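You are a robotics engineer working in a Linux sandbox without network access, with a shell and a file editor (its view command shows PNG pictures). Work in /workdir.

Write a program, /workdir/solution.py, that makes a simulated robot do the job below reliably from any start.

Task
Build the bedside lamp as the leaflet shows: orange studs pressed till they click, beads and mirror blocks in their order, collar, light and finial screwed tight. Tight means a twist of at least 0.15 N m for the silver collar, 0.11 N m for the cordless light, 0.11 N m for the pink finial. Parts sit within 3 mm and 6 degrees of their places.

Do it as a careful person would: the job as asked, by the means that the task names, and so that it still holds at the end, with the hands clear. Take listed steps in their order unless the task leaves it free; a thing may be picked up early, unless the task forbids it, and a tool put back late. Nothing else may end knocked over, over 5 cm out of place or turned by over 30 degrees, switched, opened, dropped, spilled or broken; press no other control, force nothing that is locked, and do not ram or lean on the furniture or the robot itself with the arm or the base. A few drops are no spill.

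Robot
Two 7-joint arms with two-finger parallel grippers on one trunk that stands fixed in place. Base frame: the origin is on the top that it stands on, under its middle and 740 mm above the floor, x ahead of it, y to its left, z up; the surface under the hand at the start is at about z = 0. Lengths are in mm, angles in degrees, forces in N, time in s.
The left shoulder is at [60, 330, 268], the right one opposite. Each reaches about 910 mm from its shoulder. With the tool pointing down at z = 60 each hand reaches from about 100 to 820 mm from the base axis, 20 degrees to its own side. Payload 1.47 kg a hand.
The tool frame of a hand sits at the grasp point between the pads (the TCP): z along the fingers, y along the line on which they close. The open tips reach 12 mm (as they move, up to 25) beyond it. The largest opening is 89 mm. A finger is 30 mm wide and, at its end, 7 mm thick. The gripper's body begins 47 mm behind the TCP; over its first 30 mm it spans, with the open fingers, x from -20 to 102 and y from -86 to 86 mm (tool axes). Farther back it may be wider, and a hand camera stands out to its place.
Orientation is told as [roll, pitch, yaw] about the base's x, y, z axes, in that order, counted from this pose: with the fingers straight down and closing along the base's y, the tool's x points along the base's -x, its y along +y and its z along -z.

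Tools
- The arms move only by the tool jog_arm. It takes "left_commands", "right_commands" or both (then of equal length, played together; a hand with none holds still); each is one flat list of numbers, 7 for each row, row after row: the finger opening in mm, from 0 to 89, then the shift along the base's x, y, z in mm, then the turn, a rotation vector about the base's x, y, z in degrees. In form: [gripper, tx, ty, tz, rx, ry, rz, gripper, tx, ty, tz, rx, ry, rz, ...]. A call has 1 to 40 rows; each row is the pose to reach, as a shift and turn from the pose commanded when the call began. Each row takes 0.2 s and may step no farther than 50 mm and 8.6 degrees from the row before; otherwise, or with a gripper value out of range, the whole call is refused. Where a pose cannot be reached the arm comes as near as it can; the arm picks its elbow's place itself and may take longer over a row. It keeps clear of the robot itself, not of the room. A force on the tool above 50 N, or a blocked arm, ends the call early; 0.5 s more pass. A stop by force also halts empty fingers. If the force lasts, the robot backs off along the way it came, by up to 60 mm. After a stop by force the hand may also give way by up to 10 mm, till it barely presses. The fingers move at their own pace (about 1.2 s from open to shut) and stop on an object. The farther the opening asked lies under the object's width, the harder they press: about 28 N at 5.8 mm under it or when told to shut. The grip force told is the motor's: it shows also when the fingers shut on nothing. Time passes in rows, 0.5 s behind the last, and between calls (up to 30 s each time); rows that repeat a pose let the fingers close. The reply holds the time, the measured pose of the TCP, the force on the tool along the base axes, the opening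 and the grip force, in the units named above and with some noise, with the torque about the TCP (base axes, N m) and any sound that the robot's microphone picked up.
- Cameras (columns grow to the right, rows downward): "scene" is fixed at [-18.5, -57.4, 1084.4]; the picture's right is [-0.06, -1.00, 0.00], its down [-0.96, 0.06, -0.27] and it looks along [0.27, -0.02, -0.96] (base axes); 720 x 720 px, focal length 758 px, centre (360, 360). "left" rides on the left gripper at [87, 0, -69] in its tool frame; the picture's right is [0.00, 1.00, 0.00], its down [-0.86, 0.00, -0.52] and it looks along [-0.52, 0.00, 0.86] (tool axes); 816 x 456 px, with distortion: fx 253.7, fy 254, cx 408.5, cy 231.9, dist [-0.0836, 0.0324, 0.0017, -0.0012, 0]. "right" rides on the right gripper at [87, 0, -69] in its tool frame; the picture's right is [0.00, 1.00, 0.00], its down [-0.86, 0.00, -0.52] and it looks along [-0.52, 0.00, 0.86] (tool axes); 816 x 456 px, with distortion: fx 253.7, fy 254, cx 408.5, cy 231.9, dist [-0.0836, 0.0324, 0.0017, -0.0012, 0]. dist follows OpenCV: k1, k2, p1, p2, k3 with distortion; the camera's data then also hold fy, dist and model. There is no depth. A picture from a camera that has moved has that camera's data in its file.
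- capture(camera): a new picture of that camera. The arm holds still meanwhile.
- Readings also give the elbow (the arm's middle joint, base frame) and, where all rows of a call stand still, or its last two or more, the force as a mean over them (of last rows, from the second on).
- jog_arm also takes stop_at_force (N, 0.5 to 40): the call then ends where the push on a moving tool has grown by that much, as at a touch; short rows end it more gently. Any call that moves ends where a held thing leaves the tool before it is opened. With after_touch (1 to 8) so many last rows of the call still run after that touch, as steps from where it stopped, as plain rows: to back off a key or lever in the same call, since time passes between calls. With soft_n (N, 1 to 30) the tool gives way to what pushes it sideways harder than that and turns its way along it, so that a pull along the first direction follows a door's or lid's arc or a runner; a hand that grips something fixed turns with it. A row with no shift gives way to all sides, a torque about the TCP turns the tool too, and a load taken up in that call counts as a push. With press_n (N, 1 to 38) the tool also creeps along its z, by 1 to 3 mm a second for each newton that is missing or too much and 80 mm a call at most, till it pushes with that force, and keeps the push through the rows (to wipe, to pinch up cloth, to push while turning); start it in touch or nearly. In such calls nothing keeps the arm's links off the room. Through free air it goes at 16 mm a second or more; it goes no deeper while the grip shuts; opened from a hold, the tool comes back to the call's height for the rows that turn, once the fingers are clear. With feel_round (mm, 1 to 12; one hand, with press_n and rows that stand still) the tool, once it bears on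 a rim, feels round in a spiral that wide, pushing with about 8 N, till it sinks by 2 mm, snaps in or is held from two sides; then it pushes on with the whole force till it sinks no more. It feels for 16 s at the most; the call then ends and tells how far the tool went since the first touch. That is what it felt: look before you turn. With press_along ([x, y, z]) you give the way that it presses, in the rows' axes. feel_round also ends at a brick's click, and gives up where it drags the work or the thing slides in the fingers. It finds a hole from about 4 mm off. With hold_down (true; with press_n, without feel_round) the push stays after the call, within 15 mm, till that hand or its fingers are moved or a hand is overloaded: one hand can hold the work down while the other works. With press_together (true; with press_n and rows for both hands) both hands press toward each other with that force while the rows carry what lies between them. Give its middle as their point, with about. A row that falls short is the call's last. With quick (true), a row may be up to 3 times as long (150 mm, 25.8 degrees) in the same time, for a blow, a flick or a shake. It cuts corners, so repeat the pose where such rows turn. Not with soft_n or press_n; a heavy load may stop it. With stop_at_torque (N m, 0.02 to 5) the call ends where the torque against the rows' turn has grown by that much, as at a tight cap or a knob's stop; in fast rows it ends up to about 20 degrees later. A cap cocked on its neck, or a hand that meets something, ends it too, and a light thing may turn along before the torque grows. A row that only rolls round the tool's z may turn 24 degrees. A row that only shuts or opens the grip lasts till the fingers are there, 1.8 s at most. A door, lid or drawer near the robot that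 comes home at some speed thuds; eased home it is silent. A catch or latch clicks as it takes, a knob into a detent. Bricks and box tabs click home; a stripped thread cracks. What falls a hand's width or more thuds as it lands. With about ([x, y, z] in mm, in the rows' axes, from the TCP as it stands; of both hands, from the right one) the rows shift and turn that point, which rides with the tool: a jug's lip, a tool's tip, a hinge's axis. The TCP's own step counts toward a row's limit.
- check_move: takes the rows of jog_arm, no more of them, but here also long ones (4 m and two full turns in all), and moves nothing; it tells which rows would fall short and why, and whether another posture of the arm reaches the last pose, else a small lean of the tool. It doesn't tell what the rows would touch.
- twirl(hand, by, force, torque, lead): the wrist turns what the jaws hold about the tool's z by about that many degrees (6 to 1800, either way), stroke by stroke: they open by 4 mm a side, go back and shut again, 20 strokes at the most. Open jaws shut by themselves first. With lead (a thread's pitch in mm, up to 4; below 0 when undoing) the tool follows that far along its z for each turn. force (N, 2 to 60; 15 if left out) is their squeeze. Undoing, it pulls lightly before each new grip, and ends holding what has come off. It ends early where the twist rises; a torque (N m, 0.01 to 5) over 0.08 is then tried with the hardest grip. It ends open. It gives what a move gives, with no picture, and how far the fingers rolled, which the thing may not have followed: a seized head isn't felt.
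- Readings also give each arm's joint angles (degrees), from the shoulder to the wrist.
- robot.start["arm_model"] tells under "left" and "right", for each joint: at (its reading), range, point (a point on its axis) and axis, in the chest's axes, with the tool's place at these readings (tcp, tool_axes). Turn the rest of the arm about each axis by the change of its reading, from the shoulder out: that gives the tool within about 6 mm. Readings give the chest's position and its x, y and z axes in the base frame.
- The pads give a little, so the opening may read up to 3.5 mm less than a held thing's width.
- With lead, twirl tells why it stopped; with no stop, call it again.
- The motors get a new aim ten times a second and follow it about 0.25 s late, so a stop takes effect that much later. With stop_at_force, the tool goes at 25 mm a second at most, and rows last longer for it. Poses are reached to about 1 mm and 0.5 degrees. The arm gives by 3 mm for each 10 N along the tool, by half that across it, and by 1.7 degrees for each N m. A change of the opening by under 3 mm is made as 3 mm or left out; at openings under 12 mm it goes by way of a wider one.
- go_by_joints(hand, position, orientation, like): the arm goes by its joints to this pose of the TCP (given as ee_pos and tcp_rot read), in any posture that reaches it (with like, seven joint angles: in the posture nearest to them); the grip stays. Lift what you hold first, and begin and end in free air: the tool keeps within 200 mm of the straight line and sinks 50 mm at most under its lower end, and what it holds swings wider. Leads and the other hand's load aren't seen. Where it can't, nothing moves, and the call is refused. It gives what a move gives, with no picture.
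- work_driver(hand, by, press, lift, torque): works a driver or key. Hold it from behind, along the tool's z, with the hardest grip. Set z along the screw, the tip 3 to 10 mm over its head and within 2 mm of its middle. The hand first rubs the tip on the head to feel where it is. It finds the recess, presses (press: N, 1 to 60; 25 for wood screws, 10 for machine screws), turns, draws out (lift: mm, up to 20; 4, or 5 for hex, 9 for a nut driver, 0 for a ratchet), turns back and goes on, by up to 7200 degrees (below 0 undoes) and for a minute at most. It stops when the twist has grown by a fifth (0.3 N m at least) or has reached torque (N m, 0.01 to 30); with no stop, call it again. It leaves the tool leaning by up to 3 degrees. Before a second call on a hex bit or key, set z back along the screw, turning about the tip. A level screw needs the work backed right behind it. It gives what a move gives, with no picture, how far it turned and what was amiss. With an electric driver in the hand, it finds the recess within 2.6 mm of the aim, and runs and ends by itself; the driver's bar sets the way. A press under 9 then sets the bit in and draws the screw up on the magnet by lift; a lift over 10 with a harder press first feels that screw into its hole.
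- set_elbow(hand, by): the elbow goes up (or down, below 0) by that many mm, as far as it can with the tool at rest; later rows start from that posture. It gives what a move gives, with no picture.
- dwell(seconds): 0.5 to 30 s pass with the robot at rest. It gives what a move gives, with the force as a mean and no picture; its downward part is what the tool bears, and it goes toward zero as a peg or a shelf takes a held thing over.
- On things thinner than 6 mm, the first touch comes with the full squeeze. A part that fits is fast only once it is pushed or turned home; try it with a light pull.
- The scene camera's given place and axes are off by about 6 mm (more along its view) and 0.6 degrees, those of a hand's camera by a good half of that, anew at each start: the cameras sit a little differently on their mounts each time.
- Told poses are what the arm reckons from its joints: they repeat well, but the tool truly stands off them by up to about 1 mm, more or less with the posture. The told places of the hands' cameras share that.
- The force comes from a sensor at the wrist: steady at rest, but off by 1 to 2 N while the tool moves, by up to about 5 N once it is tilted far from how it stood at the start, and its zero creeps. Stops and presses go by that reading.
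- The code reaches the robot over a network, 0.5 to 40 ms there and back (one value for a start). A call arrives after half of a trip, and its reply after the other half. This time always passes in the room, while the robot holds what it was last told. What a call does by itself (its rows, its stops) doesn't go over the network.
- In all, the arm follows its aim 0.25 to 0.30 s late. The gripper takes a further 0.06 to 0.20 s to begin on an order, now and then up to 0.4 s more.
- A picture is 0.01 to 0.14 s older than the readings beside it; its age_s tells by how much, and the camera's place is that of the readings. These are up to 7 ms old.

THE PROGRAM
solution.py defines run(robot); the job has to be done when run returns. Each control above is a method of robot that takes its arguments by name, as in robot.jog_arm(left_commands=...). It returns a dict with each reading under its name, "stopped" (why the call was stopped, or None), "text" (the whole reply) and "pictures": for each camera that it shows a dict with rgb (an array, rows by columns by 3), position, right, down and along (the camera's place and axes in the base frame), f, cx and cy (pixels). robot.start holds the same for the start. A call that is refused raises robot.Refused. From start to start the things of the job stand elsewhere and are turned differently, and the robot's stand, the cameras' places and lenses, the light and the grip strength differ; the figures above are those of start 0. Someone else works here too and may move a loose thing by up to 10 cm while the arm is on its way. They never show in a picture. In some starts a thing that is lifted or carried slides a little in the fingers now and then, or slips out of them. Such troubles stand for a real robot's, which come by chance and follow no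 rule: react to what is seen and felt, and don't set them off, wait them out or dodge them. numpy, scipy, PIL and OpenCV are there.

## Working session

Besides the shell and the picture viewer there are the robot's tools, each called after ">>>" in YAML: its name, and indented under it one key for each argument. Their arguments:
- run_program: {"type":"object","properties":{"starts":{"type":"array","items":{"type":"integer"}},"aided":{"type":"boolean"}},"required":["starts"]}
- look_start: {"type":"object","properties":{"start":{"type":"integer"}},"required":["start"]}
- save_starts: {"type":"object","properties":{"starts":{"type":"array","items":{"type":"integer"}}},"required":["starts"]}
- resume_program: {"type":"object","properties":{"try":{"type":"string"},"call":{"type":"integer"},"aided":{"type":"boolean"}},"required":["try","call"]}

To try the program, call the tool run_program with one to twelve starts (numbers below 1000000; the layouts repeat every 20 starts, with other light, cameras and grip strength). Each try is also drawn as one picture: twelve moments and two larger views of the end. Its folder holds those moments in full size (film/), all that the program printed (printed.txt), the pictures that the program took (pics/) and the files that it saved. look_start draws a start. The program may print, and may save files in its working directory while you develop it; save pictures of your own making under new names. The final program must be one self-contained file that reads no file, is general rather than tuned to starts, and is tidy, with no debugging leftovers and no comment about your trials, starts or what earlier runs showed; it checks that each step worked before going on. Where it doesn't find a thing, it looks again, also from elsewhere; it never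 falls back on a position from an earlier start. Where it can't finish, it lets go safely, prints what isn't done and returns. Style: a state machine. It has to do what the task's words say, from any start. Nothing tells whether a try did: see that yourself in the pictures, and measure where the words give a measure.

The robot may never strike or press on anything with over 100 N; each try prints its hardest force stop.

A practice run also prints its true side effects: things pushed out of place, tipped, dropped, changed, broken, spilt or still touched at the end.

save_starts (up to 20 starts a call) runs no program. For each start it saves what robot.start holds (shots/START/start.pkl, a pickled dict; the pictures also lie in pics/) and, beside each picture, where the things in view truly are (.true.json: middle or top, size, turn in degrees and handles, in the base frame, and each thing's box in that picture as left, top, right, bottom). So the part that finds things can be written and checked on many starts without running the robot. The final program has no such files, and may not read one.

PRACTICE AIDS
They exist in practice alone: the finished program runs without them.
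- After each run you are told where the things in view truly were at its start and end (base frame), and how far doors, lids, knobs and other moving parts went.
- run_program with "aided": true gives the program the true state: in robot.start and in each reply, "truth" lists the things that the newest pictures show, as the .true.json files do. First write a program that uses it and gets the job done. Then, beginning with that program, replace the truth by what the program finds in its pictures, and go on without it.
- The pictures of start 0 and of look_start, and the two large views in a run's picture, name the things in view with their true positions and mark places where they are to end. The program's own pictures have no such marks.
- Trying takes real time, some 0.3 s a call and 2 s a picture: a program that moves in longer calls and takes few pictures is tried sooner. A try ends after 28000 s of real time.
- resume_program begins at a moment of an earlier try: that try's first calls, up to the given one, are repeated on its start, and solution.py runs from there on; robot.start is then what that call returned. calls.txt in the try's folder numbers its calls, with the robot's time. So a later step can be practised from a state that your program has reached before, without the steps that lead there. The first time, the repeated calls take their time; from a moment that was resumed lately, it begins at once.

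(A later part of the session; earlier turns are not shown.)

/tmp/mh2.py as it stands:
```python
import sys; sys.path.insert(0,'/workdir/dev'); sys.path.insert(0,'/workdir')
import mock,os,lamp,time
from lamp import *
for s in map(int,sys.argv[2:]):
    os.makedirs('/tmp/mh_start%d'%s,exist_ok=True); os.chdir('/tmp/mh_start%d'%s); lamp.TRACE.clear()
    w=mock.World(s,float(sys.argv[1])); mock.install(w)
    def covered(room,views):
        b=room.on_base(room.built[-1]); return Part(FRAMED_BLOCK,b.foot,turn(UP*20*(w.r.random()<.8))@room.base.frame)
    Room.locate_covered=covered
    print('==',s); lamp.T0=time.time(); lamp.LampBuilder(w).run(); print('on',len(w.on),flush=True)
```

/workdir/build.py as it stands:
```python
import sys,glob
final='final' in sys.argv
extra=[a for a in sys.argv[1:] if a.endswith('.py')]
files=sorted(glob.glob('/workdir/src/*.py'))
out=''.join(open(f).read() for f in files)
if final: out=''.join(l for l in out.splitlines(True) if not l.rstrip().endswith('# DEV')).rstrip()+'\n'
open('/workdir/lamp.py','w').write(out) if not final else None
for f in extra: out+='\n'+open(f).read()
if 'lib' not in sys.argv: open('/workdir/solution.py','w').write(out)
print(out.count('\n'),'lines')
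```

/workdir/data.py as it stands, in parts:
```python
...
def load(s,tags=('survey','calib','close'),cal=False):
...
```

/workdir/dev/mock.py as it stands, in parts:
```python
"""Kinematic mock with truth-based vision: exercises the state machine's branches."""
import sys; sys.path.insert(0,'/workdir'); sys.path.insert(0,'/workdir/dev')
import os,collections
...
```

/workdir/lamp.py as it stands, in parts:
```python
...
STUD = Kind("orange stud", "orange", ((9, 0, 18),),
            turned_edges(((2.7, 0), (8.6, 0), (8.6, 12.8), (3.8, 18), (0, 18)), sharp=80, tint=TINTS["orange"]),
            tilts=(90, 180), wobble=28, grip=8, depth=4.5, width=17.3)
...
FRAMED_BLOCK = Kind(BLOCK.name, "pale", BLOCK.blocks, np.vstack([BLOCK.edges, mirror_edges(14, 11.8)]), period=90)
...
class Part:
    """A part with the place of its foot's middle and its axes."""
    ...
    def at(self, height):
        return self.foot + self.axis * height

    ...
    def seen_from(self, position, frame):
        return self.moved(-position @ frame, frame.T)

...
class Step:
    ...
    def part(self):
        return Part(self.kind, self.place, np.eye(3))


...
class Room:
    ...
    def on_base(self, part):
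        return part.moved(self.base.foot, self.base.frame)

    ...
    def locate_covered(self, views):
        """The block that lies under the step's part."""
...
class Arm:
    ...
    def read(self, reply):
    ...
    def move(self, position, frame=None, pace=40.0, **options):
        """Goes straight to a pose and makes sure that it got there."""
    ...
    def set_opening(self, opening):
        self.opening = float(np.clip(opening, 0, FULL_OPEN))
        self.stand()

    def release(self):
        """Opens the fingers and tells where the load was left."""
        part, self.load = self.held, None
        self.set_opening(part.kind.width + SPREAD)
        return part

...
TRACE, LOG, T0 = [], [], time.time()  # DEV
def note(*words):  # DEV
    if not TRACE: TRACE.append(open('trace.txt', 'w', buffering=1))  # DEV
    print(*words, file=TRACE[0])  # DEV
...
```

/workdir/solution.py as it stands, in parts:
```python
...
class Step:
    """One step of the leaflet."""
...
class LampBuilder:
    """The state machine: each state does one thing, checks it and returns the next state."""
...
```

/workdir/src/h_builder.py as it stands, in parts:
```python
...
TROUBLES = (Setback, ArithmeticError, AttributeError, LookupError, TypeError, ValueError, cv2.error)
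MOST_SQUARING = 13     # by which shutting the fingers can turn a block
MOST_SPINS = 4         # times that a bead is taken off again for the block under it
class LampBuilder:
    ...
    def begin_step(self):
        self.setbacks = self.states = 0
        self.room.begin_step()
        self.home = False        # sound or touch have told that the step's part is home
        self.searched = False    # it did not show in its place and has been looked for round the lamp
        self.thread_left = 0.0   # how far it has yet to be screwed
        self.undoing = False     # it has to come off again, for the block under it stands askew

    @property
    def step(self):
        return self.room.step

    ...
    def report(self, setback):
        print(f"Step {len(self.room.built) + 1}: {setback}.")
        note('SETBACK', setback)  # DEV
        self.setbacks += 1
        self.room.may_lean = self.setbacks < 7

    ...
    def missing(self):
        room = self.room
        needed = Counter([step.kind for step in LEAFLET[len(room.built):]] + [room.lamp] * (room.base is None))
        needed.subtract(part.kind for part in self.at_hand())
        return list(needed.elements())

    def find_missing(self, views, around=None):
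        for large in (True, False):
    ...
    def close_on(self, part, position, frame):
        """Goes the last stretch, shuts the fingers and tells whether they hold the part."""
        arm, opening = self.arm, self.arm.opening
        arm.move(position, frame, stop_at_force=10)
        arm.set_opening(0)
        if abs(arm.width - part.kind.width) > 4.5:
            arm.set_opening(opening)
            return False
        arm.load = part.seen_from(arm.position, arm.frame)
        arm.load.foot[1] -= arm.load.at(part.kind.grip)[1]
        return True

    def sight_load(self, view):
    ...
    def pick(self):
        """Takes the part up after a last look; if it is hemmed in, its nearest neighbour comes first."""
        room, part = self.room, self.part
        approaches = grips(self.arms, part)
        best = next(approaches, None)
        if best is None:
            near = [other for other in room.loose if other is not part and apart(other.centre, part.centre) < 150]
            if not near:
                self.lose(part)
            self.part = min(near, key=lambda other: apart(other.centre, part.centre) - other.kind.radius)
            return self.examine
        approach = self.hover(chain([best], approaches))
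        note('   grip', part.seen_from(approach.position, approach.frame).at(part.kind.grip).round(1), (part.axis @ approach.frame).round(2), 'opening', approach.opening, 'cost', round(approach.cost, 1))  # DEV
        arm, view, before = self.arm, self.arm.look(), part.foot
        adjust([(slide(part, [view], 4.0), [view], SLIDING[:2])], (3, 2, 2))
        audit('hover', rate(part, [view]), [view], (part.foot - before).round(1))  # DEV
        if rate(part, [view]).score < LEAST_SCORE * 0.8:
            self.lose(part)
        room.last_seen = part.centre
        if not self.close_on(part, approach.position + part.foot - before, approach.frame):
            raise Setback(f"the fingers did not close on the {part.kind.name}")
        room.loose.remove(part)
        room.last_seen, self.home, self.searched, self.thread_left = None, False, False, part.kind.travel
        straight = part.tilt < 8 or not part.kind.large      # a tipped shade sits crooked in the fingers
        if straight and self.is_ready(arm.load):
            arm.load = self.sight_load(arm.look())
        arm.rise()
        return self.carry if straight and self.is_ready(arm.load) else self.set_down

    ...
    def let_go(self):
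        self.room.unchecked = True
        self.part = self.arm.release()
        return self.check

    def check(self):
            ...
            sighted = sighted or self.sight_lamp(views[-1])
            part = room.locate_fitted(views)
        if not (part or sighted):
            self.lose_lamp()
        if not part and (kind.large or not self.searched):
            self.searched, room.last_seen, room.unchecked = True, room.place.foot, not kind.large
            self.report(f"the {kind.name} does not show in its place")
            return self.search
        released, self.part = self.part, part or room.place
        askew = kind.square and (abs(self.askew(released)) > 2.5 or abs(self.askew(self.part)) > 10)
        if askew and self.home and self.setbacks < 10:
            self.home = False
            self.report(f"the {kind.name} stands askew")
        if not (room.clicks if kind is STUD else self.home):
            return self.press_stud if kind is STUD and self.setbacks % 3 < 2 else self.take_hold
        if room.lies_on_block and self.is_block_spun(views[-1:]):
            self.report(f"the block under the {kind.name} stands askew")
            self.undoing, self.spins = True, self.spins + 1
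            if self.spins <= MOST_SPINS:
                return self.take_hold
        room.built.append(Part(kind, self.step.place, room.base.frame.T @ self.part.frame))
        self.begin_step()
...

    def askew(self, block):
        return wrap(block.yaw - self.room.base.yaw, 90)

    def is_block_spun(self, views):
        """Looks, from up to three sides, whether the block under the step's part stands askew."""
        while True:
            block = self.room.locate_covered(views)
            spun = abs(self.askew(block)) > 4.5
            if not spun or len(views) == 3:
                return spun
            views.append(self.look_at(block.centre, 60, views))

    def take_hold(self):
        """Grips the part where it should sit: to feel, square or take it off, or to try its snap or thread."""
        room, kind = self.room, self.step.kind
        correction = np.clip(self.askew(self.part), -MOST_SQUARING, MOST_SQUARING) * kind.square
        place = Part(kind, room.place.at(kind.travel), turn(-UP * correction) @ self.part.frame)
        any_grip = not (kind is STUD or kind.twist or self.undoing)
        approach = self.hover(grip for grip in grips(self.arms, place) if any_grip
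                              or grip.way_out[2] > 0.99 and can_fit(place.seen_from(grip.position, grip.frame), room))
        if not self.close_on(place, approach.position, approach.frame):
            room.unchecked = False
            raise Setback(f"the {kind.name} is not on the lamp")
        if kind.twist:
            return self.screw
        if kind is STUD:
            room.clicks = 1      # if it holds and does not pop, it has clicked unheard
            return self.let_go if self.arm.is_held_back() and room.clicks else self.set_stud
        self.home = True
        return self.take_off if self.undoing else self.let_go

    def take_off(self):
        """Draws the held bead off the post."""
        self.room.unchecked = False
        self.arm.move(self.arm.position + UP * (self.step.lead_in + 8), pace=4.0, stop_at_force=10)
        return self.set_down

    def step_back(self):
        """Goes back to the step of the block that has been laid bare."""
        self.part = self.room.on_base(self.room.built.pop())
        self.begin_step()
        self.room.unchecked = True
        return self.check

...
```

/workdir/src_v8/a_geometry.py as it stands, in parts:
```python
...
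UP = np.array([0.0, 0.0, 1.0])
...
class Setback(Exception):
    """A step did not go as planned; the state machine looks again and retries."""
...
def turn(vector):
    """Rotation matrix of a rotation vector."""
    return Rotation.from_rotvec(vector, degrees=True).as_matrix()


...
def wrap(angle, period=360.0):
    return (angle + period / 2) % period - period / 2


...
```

View /workdir/pics/m.png

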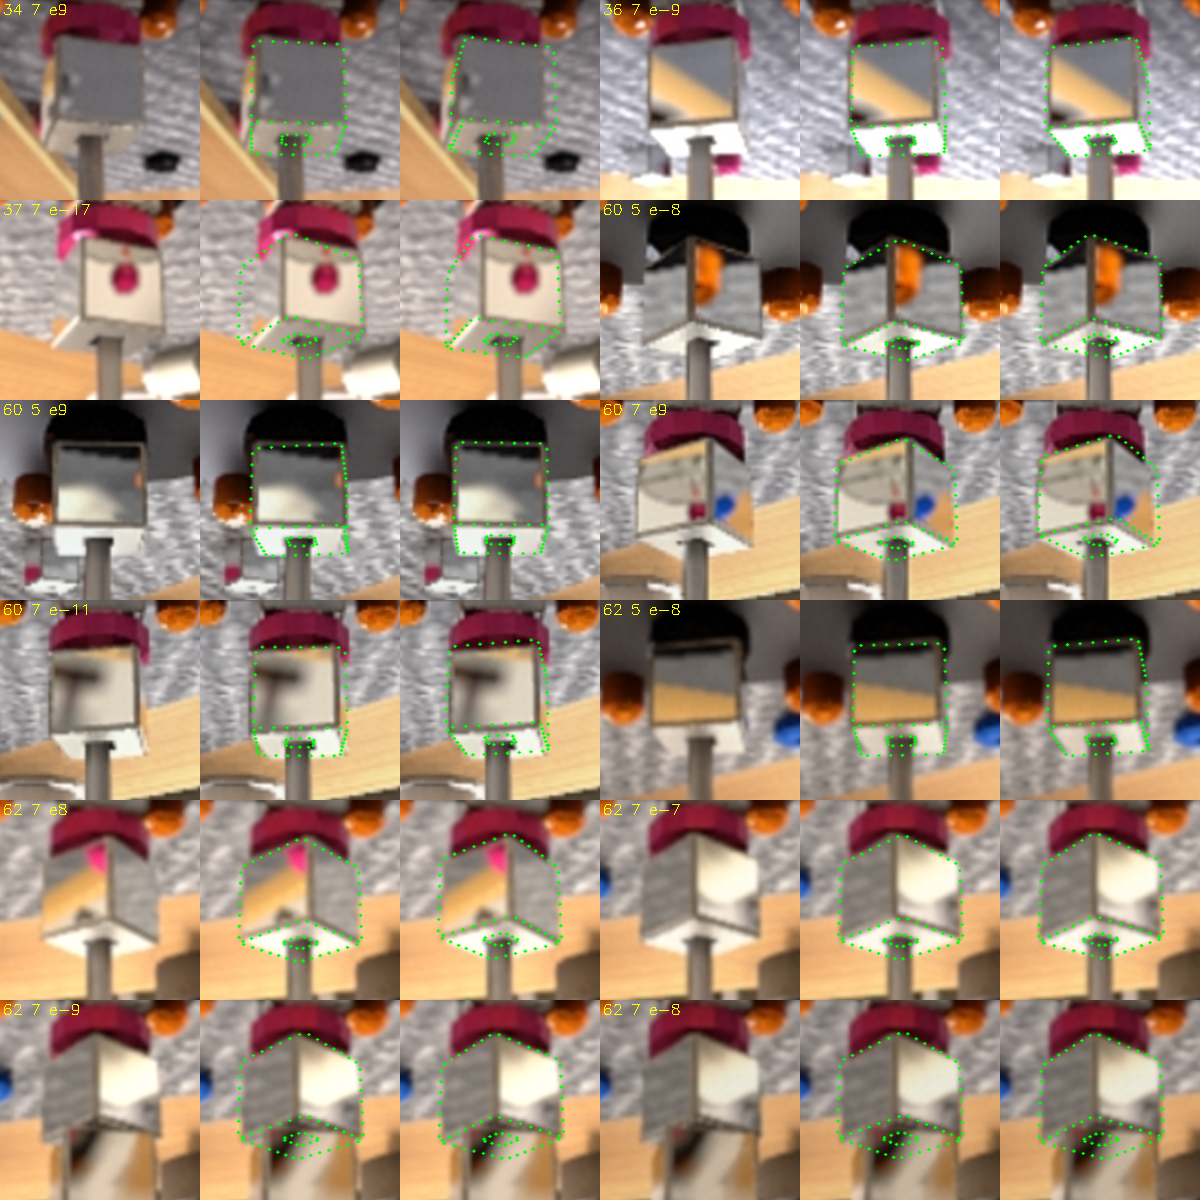

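```bash
cd /workdir; cat > /tmp/e1.py <<'E'
import sys; sys.path.insert(0,'/workdir/dev'); from ed import *
sub(H,'MOST_SQUARING = 13     # by which shutting the fingers can turn a block','MOST_SQUARING = 9      # by which shutting the fingers safely turns a block')
sub(H,'''        self.undoing = False     # it has to come off again, for the block under it stands askew
''','''        self.undoing = False     # it has to come off again, for the block under it stands askew
        self.skew = 0.0          # of the step's block, if that has to come off and go on anew
''')
sub(H,'''        """Goes the last stretch, shuts the fingers and tells whether they hold the part."""
        arm, opening = self.arm, self.arm.opening
        arm.move(position, frame, stop_at_force=10)
        arm.set_opening(0)
        if abs(arm.width - part.kind.width) > 4.5:
            arm.set_opening(opening)
            return False
        arm.load = part.seen_from(arm.position, arm.frame)
        arm.load.foot[1] -= arm.load.at(part.kind.grip)[1]
        return True
''','''        """Goes the last stretch and shuts the fingers; if they do not hold the part, tells by how much they missed."""
        arm, opening = self.arm, self.arm.opening
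        arm.move(position, frame, stop_at_force=10)
        arm.set_opening(0)
        excess = arm.width - part.kind.width
        if abs(excess) > 4.5:
            arm.set_opening(opening)
            return excess
        arm.load = part.seen_from(arm.position, arm.frame)
        arm.load.foot[1] -= arm.load.at(part.kind.grip)[1]
        return 0.0
''')
sub(H,'''        if not self.close_on(part, approach.position + part.foot - before, approach.frame):
''','''        self.close_on(part, approach.position + part.foot - before, approach.frame)
        if not arm.load:
''')
sub(H,'''        released, self.part = self.part, part or room.place
        askew = kind.square and (abs(self.askew(released)) > 2.5 or abs(self.askew(self.part)) > 10)
        if askew and self.home and self.setbacks < 10:
            self.home = False
            self.report(f"the {kind.name} stands askew")
''','''        self.part = part if part and not kind.square else room.place
''')
sub(H,'''    def askew(self, block):
        return wrap(block.yaw - self.room.base.yaw, 90)

''','')
sub(H,'''        while True:
            block = self.room.locate_covered(views)
            spun = abs(self.askew(block)) > 4.5
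''','''        room = self.room
        while True:
            block = room.locate_covered(views)
            room.built[-1].frame = room.base.frame.T @ block.frame
            spun = abs(wrap(room.built[-1].yaw, 90)) > 4.5
''')
sub(H,'''        correction = np.clip(self.askew(self.part), -MOST_SQUARING, MOST_SQUARING) * kind.square
        place = Part(kind, room.place.at(kind.travel), turn(-UP * correction) @ self.part.frame)
        any_grip = not (kind is STUD or kind.twist or self.undoing)
''','''        place = Part(kind, room.place.at(kind.travel), turn(UP * self.skew) @ self.part.frame)
        any_grip = not (kind is STUD or kind.twist or self.undoing or self.skew)
''')
sub(H,'''        if not self.close_on(place, approach.position, approach.frame):
            room.unchecked = False
            raise Setback(f"the {kind.name} is not on the lamp")
''','''        excess = self.close_on(place, approach.position, approach.frame)
        if excess < 0:
            room.unchecked = self.undoing = False
            raise Setback(f"the {kind.name} is not on the lamp")
        if excess > 0:
            self.home |= kind.square     # it is there; how it is turned will show under the next bead
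            raise Setback(f"the {kind.name} jams the fingers")
''')
sub(H,'''        return self.take_off if self.undoing else self.let_go
''','''        return self.take_off if self.undoing or self.skew else self.let_go
''')
sub(H,'''        """Draws the held bead off the post."""
        self.room.unchecked = False
        self.arm.move(self.arm.position + UP * (self.step.lead_in + 8), pace=4.0, stop_at_force=10)
        return self.set_down
''','''        """Draws the held bead or block off the post."""
        self.room.unchecked, self.skew = False, 0.0
        self.arm.move(self.arm.position + UP * (self.step.lead_in + 8), pace=4.0, stop_at_force=10)
        return self.choose
''')
sub(H,'''        self.part = self.room.on_base(self.room.built.pop())
        self.begin_step()
        self.room.unchecked = True
''','''        skew = wrap(self.room.built.pop().yaw, 90)
        self.begin_step()
        self.room.unchecked, self.skew = True, skew * (abs(skew) > MOST_SQUARING)
''')
sub(H,'''        self.room.unchecked = True
        self.part = self.arm.release()
''','''        self.room.unchecked = True
        self.arm.release()
''')
E
python3 /tmp/e1.py; grep -n "self.part" src/h_builder.py; cat dev/stackonly.py; grep -n "def wrap" -A4 src/a_geometry.py; grep -n "def angle_between" -A4 src/a_geometry.py
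```

```text
25:        self.part = None         # the part that is being worked on
170:            self.part = strays[0]
199:        if self.part not in parts or self.setbacks % 4 == 3:
200:            self.part = min(parts, key=lambda part: (part is self.part, apart(part.centre, self.arm.position)))
205:        part, views = self.part, []
259:        room, part = self.room, self.part
266:            self.part = min(near, key=lambda other: apart(other.centre, part.centre) - other.kind.radius)
296:        self.part = landed(arm.release())
297:        note('   set down', self.part.centre.round(), 'tilt', round(self.part.tilt))  # DEV
298:        self.room.loose.append(self.part)
460:        self.part = part if part and not kind.square else room.place
468:        room.built.append(Part(kind, self.step.place, room.base.frame.T @ self.part.frame))
486:        place = Part(kind, room.place.at(kind.travel), turn(UP * self.skew) @ self.part.frame)
LEAFLET=LEAFLET[4:11]+LEAFLET[:4]+LEAFLET[11:]
LAMPS=[LAMPS[0]]*16
_choose=LampBuilder.choose
def choose(self):
    if len(self.room.built)>=4 or time.time()-T0>2000: return self.finish
    return _choose(self)
LampBuilder.choose=choose
48:def wrap(angle, period=360.0):
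49-    return (angle + period / 2) % period - period / 2
50-
51-
52-def angle_between(a, b):
52:def angle_between(a, b):
53-    return np.degrees(np.arccos(np.clip(a @ b, -1.0, 1.0)))
54-
55-
56-def apart(a, b):
```

```bash
cd /workdir; cat > /tmp/e2.py <<'E'
import sys; sys.path.insert(0,'/workdir/dev'); from ed import *
sub(H,'''        """Goes the last stretch and shuts the fingers; if they do not hold the part, tells by how much they missed."""
''','''        """Goes the last stretch and shuts the fingers: gives 0 if they hold the part, else their excess width."""
''')
sub(H,'''pace=4.0, stop_at_force=10)
        return self.choose
''','''pace=4.0, stop_at_force=10)
        self.home = False
        return self.choose
''')
E
python3 /tmp/e2.py
cat > dev/skew.py <<'E'
import os
START=int(os.getcwd().split('start')[-1]) if 'start' in os.getcwd() else 0
RNG=np.random.default_rng(START)
LEAFLET=LEAFLET[4:11]+LEAFLET[:4]+LEAFLET[11:]
LAMPS=[LAMPS[0]]*16
for k,a in zip((1,3,5),RNG.permutation([8,-12,17,-25,36,45,-42])): LEAFLET[k].forced=float(a)
Step.part=property(lambda s: Part(s.kind,s.place,turn(UP*getattr(s,'forced',0))))
_choose=LampBuilder.choose
def choose(self):
    n=len(self.room.built)
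    if n and getattr(LEAFLET[n-1],'forced',0): note('SKEWED',n-1,LEAFLET[n-1].forced); LEAFLET[n-1].forced=0
    if n>=7: return self.finish
    if time.time()-T0>6000: return self.give_up
    return _choose(self)
LampBuilder.choose=choose
_back=LampBuilder.step_back
def step_back(self):
    state=_back(self); note('SKEW',self.skew)
    if START%6==0 and self.spins==1: self.skew+=28; note('MISLED',self.skew)
    return state
LampBuilder.step_back=step_back
E
python3 build.py lib >/dev/null; cp /tmp/mh2.py dev/mh2.py; sed -i 's/<.8))@room.base.frame/<.4))@room.base.frame/' dev/mh2.py
export OMP_NUM_THREADS=1 OPENBLAS_NUM_THREADS=1
(timeout 500 python3 dev/mh2.py 0 0 1 2 3 > /tmp/a.txt 2>&1 &) ; timeout 500 python3 dev/mh2.py 0.02 4 5 6 7 > /tmp/b.txt 2>&1; sleep 5; cat /tmp/a.txt /tmp/b.txt | grep -v "may not be tight" | uniq -c | cut -c1-110; grep -l CRASH /tmp/mh_start*/trace.txt; cp final_v8.py solution.py
```

```text
      1 == 0
      1 The lamp is built.
      1 on 15
      1 == 1
      1 The lamp is built.
      1 on 15
      1 == 2
      1 The lamp is built.
      1 on 15
      1 == 4
      1 Step 8: the mirror block is not where it was.
      1 Step 13: the cordless light slipped out of the fingers.
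      1 The lamp is built.
      1 on 15
      1 == 5
      1 Step 2: the orange stud slipped out of the fingers.
      1 Step 2: the orange stud does not show in its place.
      1 Step 2: the orange stud is not on the lamp.
      1 Step 3: the orange stud slipped out of the fingers.
      1 Step 4: the orange stud is nowhere to be seen.
      1 Step 4: the orange stud does not show in its place.
      1 Step 4: the orange stud is not on the lamp.
      1 Step 4: the orange stud is nowhere to be seen.
      1 Step 4: the stud is not on its pin.
      1 Step 4: the orange stud is nowhere to be seen.
      1 Step 4: the stud is not on its pin.
      1 Step 4: the orange stud is nowhere to be seen.
      1 Step 4: the orange stud is not on the lamp.
      1 Step 4: the orange stud is nowhere to be seen.
      1 Step 4: the stud is not on its pin.
      1 Step 4: the orange stud is nowhere to be seen.
      1 Step 4: the stud is not on its pin.
      1 Step 4: go_by_joints was refused.
      1 Step 4: the orange stud is nowhere to be seen.
      1 Not done: orange stud, black bead, mirror block, pink bead, mirror block, blue bead, mirror block, bla
      1 on 3
      1 == 6
      1 Step 1: the orange stud has slid in the fingers.
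      1 Step 8: the lamp is not where it was.
      1 Step 11: the block under the black bead stands askew.
      1 Step 14: the lamp shade is not where it was.
      1 The lamp is built.
      1 on 15
      1 == 7
      1 The lamp is built.
      1 on 15
```

```bash
cd /workdir; grep -n -v "^      \. " /tmp/mh_start5/trace.txt | sed -n 1,60p | cut -c1-150; python3 - <<'E'
s=open('dev/mh2.py').read()
s=s.replace("b=room.on_base(room.built[-1]); return Part(FRAMED_BLOCK,b.foot,turn(UP*20*(w.r.random()<.4))@room.base.frame)","b=room.on_base(room.built[-1])\n        if len(views)==1: w.sk=w.r.choice([0,0,7,30])\n        return Part(FRAMED_BLOCK,b.foot,turn(UP*w.sk)@room.base.frame)")
open('dev/mh2.py','w').write(s)
E
export OMP_NUM_THREADS=1 OPENBLAS_NUM_THREADS=1
(timeout 400 python3 dev/mh2.py 0 0 1 > /tmp/a.txt 2>&1 &) ; timeout 400 python3 dev/mh2.py 0.01 2 4 > /tmp/b.txt 2>&1; sleep 5; cat /tmp/a.txt /tmp/b.txt | grep -v "may not be tight" | uniq -c | cut -c1-110; grep -l CRASH /tmp/mh_start*/trace.txt; grep STATE /tmp/mh_start0/trace.txt | awk '{printf "%s/%s ",$2,$3}' | cut -c900-3200
```

```text
1:STATE survey 0 sb 0 t 0 0
15:   way in refused [350.  60. 330.] [ 43. -16.  -0. 117.   0.  79. -47.]
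44:mounts [0. 0. 0. 0. 0. 0.] [0. 0. 0. 0. 0. 0.] mat [ 191. -388.  -10.] [511. 478.  10.] missing []
45:STATE choose 0 sb 0 t 1 41
46:STATE examine 0 sb 0 t 1 41
49:    refused go_by_joints no [-60.5 -22.2  -0.  105.4   0.   96.8 -10.5] [-6.28597185945717, -30.393257636477813, -0.0007417767141426017, 127.545406
50:   travel failed go_by_joints was refused
57:STATE pick 0 sb 0 t 1 49
63:   grip [ 0.   0.  20.5] [ 0.  0. -1.] opening 31.3 cost 1.6
67:STATE carry 0 sb 0 t 4 57
71:STATE set_stud 0 sb 0 t 4 60
73:    left -0.0 off 0.0
74:STATE let_go 0 sb 0 t 4 61
76:STATE check 0 sb 0 t 4 62
78:STATE choose 1 sb 0 t 4 63
79:STATE examine 1 sb 0 t 4 63
86:STATE pick 1 sb 0 t 4 69
93:   grip [ 0.   0.  20.5] [ 0.  0. -1.] opening 31.3 cost 1.6
97:STATE carry 1 sb 0 t 6 78
99:SETBACK the orange stud slipped out of the fingers
100:STATE recover 1 sb 1 t 6 79
102:STATE choose 1 sb 1 t 6 80
103:STATE check 1 sb 1 t 6 80
110:SETBACK the orange stud does not show in its place
111:STATE search 1 sb 2 t 7 86
116:   way in refused [302. -40. 226.] [ 66.  -1.   0. 118. -20.  71. -65.]
122:STATE choose 1 sb 2 t 7 95
123:STATE check 1 sb 2 t 7 95
133:STATE take_hold 1 sb 2 t 8 104
143:SETBACK the orange stud is not on the lamp
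144:STATE recover 1 sb 3 t 10 113
147:STATE choose 1 sb 3 t 10 115
148:STATE examine 1 sb 3 t 10 115
154:STATE pick 1 sb 3 t 10 120
158:   grip [ 0.   0.  20.5] [ 0.  0. -1.] opening 31.3 cost 1.3
162:STATE carry 1 sb 3 t 12 126
166:STATE set_stud 1 sb 3 t 12 129
168:    left -0.0 off 0.0
169:STATE let_go 1 sb 3 t 12 130
171:STATE check 1 sb 3 t 12 131
173:STATE choose 2 sb 0 t 12 132
174:STATE examine 2 sb 0 t 12 132
181:STATE pick 2 sb 0 t 13 138
187:   grip [ 5.   0.  20.5] [-0.2  0.  -1. ] opening 31.3 cost 13.4
191:STATE set_down 2 sb 0 t 14 146
193:SETBACK the orange stud slipped out of the fingers
194:STATE recover 2 sb 1 t 18 147
196:STATE choose 2 sb 1 t 18 148
197:STATE search 2 sb 1 t 18 148
205:STATE choose 2 sb 1 t 19 155
206:STATE search 2 sb 1 t 19 155
246:STATE choose 2 sb 1 t 20 194
247:STATE examine 2 sb 1 t 20 194
255:STATE pick 2 sb 1 t 20 201
259:   grip [ 0.   0.  20.5] [ 0.  0. -1.] opening 31.3 cost 1.6
263:STATE carry 2 sb 1 t 21 207
267:STATE set_stud 2 sb 1 t 21 210
269:    left 0.0 off 0.0
270:STATE let_go 2 sb 1 t 21 211
272:STATE check 2 sb 1 t 21 212
      1 == 0
      1 Step 7: the block under the pink bead stands askew.
      4 Step 11: the block under the black bead stands askew.
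      1 The lamp is built. Not done: squaring a mirror block.
      1 on 15
      1 == 2
      1 Step 7: the block under the pink bead stands askew.
      1 Step 14: the lamp shade is not where it was.
      1 The lamp is built.
      1 on 15
      1 == 4
      1 Step 9: the block under the blue bead stands askew.
      2 Step 11: the block under the black bead stands askew.
      1 The lamp is built.
      1 on 15
amine/10 pick/10 set_down/10 choose/10 examine/10 pick/10 carry/10 slide_on/10 let_go/10 check/10 take_hold/10 take_off/10 choose/10 set_down/10 choose/10 step_back/10 check/9 take_hold/9 take_off/9 choose/9 carry/9 slide_on/9 let_go/9 check/9 choose/10 examine/10 pick/10 carry/10 slide_on/10 let_go/10 check/10 take_hold/10 take_off/10 choose/10 set_down/10 choose/10 step_back/10 check/9 take_hold/9 let_go/9 check/9 choose/10 examine/10 pick/10 carry/10 slide_on/10 let_go/10 check/10 take_hold/10 take_off/10 choose/10 set_down/10 choose/10 step_back/10 check/9 take_hold/9 take_off/9 choose/9 carry/9 slide_on/9 let_go/9 check/9 choose/10 examine/10 pick/10 carry/10 slide_on/10 let_go/10 check/10 choose/11 examine/11 pick/11 set_down/11 choose/11 examine/11 pick/11 carry/11 start_thread/11 screw/11 check/11 take_hold/11 screw/11 check/11 choose/12 examine/12 pick/12 set_down/12 choose/12 examine/12 pick/12 carry/12 start_thread/12 screw/12 check/12 take_hold/12 screw/12 check/12 choose/13 examine/13 pick/13 carry/13 slide_on/13 let_go/13 check/13 choose/14 examine/14 pick/14 carry/14 start_thread/14 screw/14 check/14 take_hold/14 screw/14 check/14 choose/15 finish/15 
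```

```bash
cd /workdir; export OMP_NUM_THREADS=1 OPENBLAS_NUM_THREADS=1; sed "s/print('on',len(w.on),flush=True)/print([(p.kind.name,p.centre.round(),[(q.kind.name,round(apart(p.centre,q.centre))) for q in w.parts+[w.base] if q is not p and apart(p.centre,q.centre)<70]) for p in w.parts if p.kind is STUD])/" dev/mh2.py > /tmp/mh3.py; timeout 300 python3 /tmp/mh3.py 0.02 5 | tail -1; python3 build.py dev/skew.py
```

```text
[('orange stud', array([277., 217.,  19.]), [('blue bead', 5)])]
2018 lines
```

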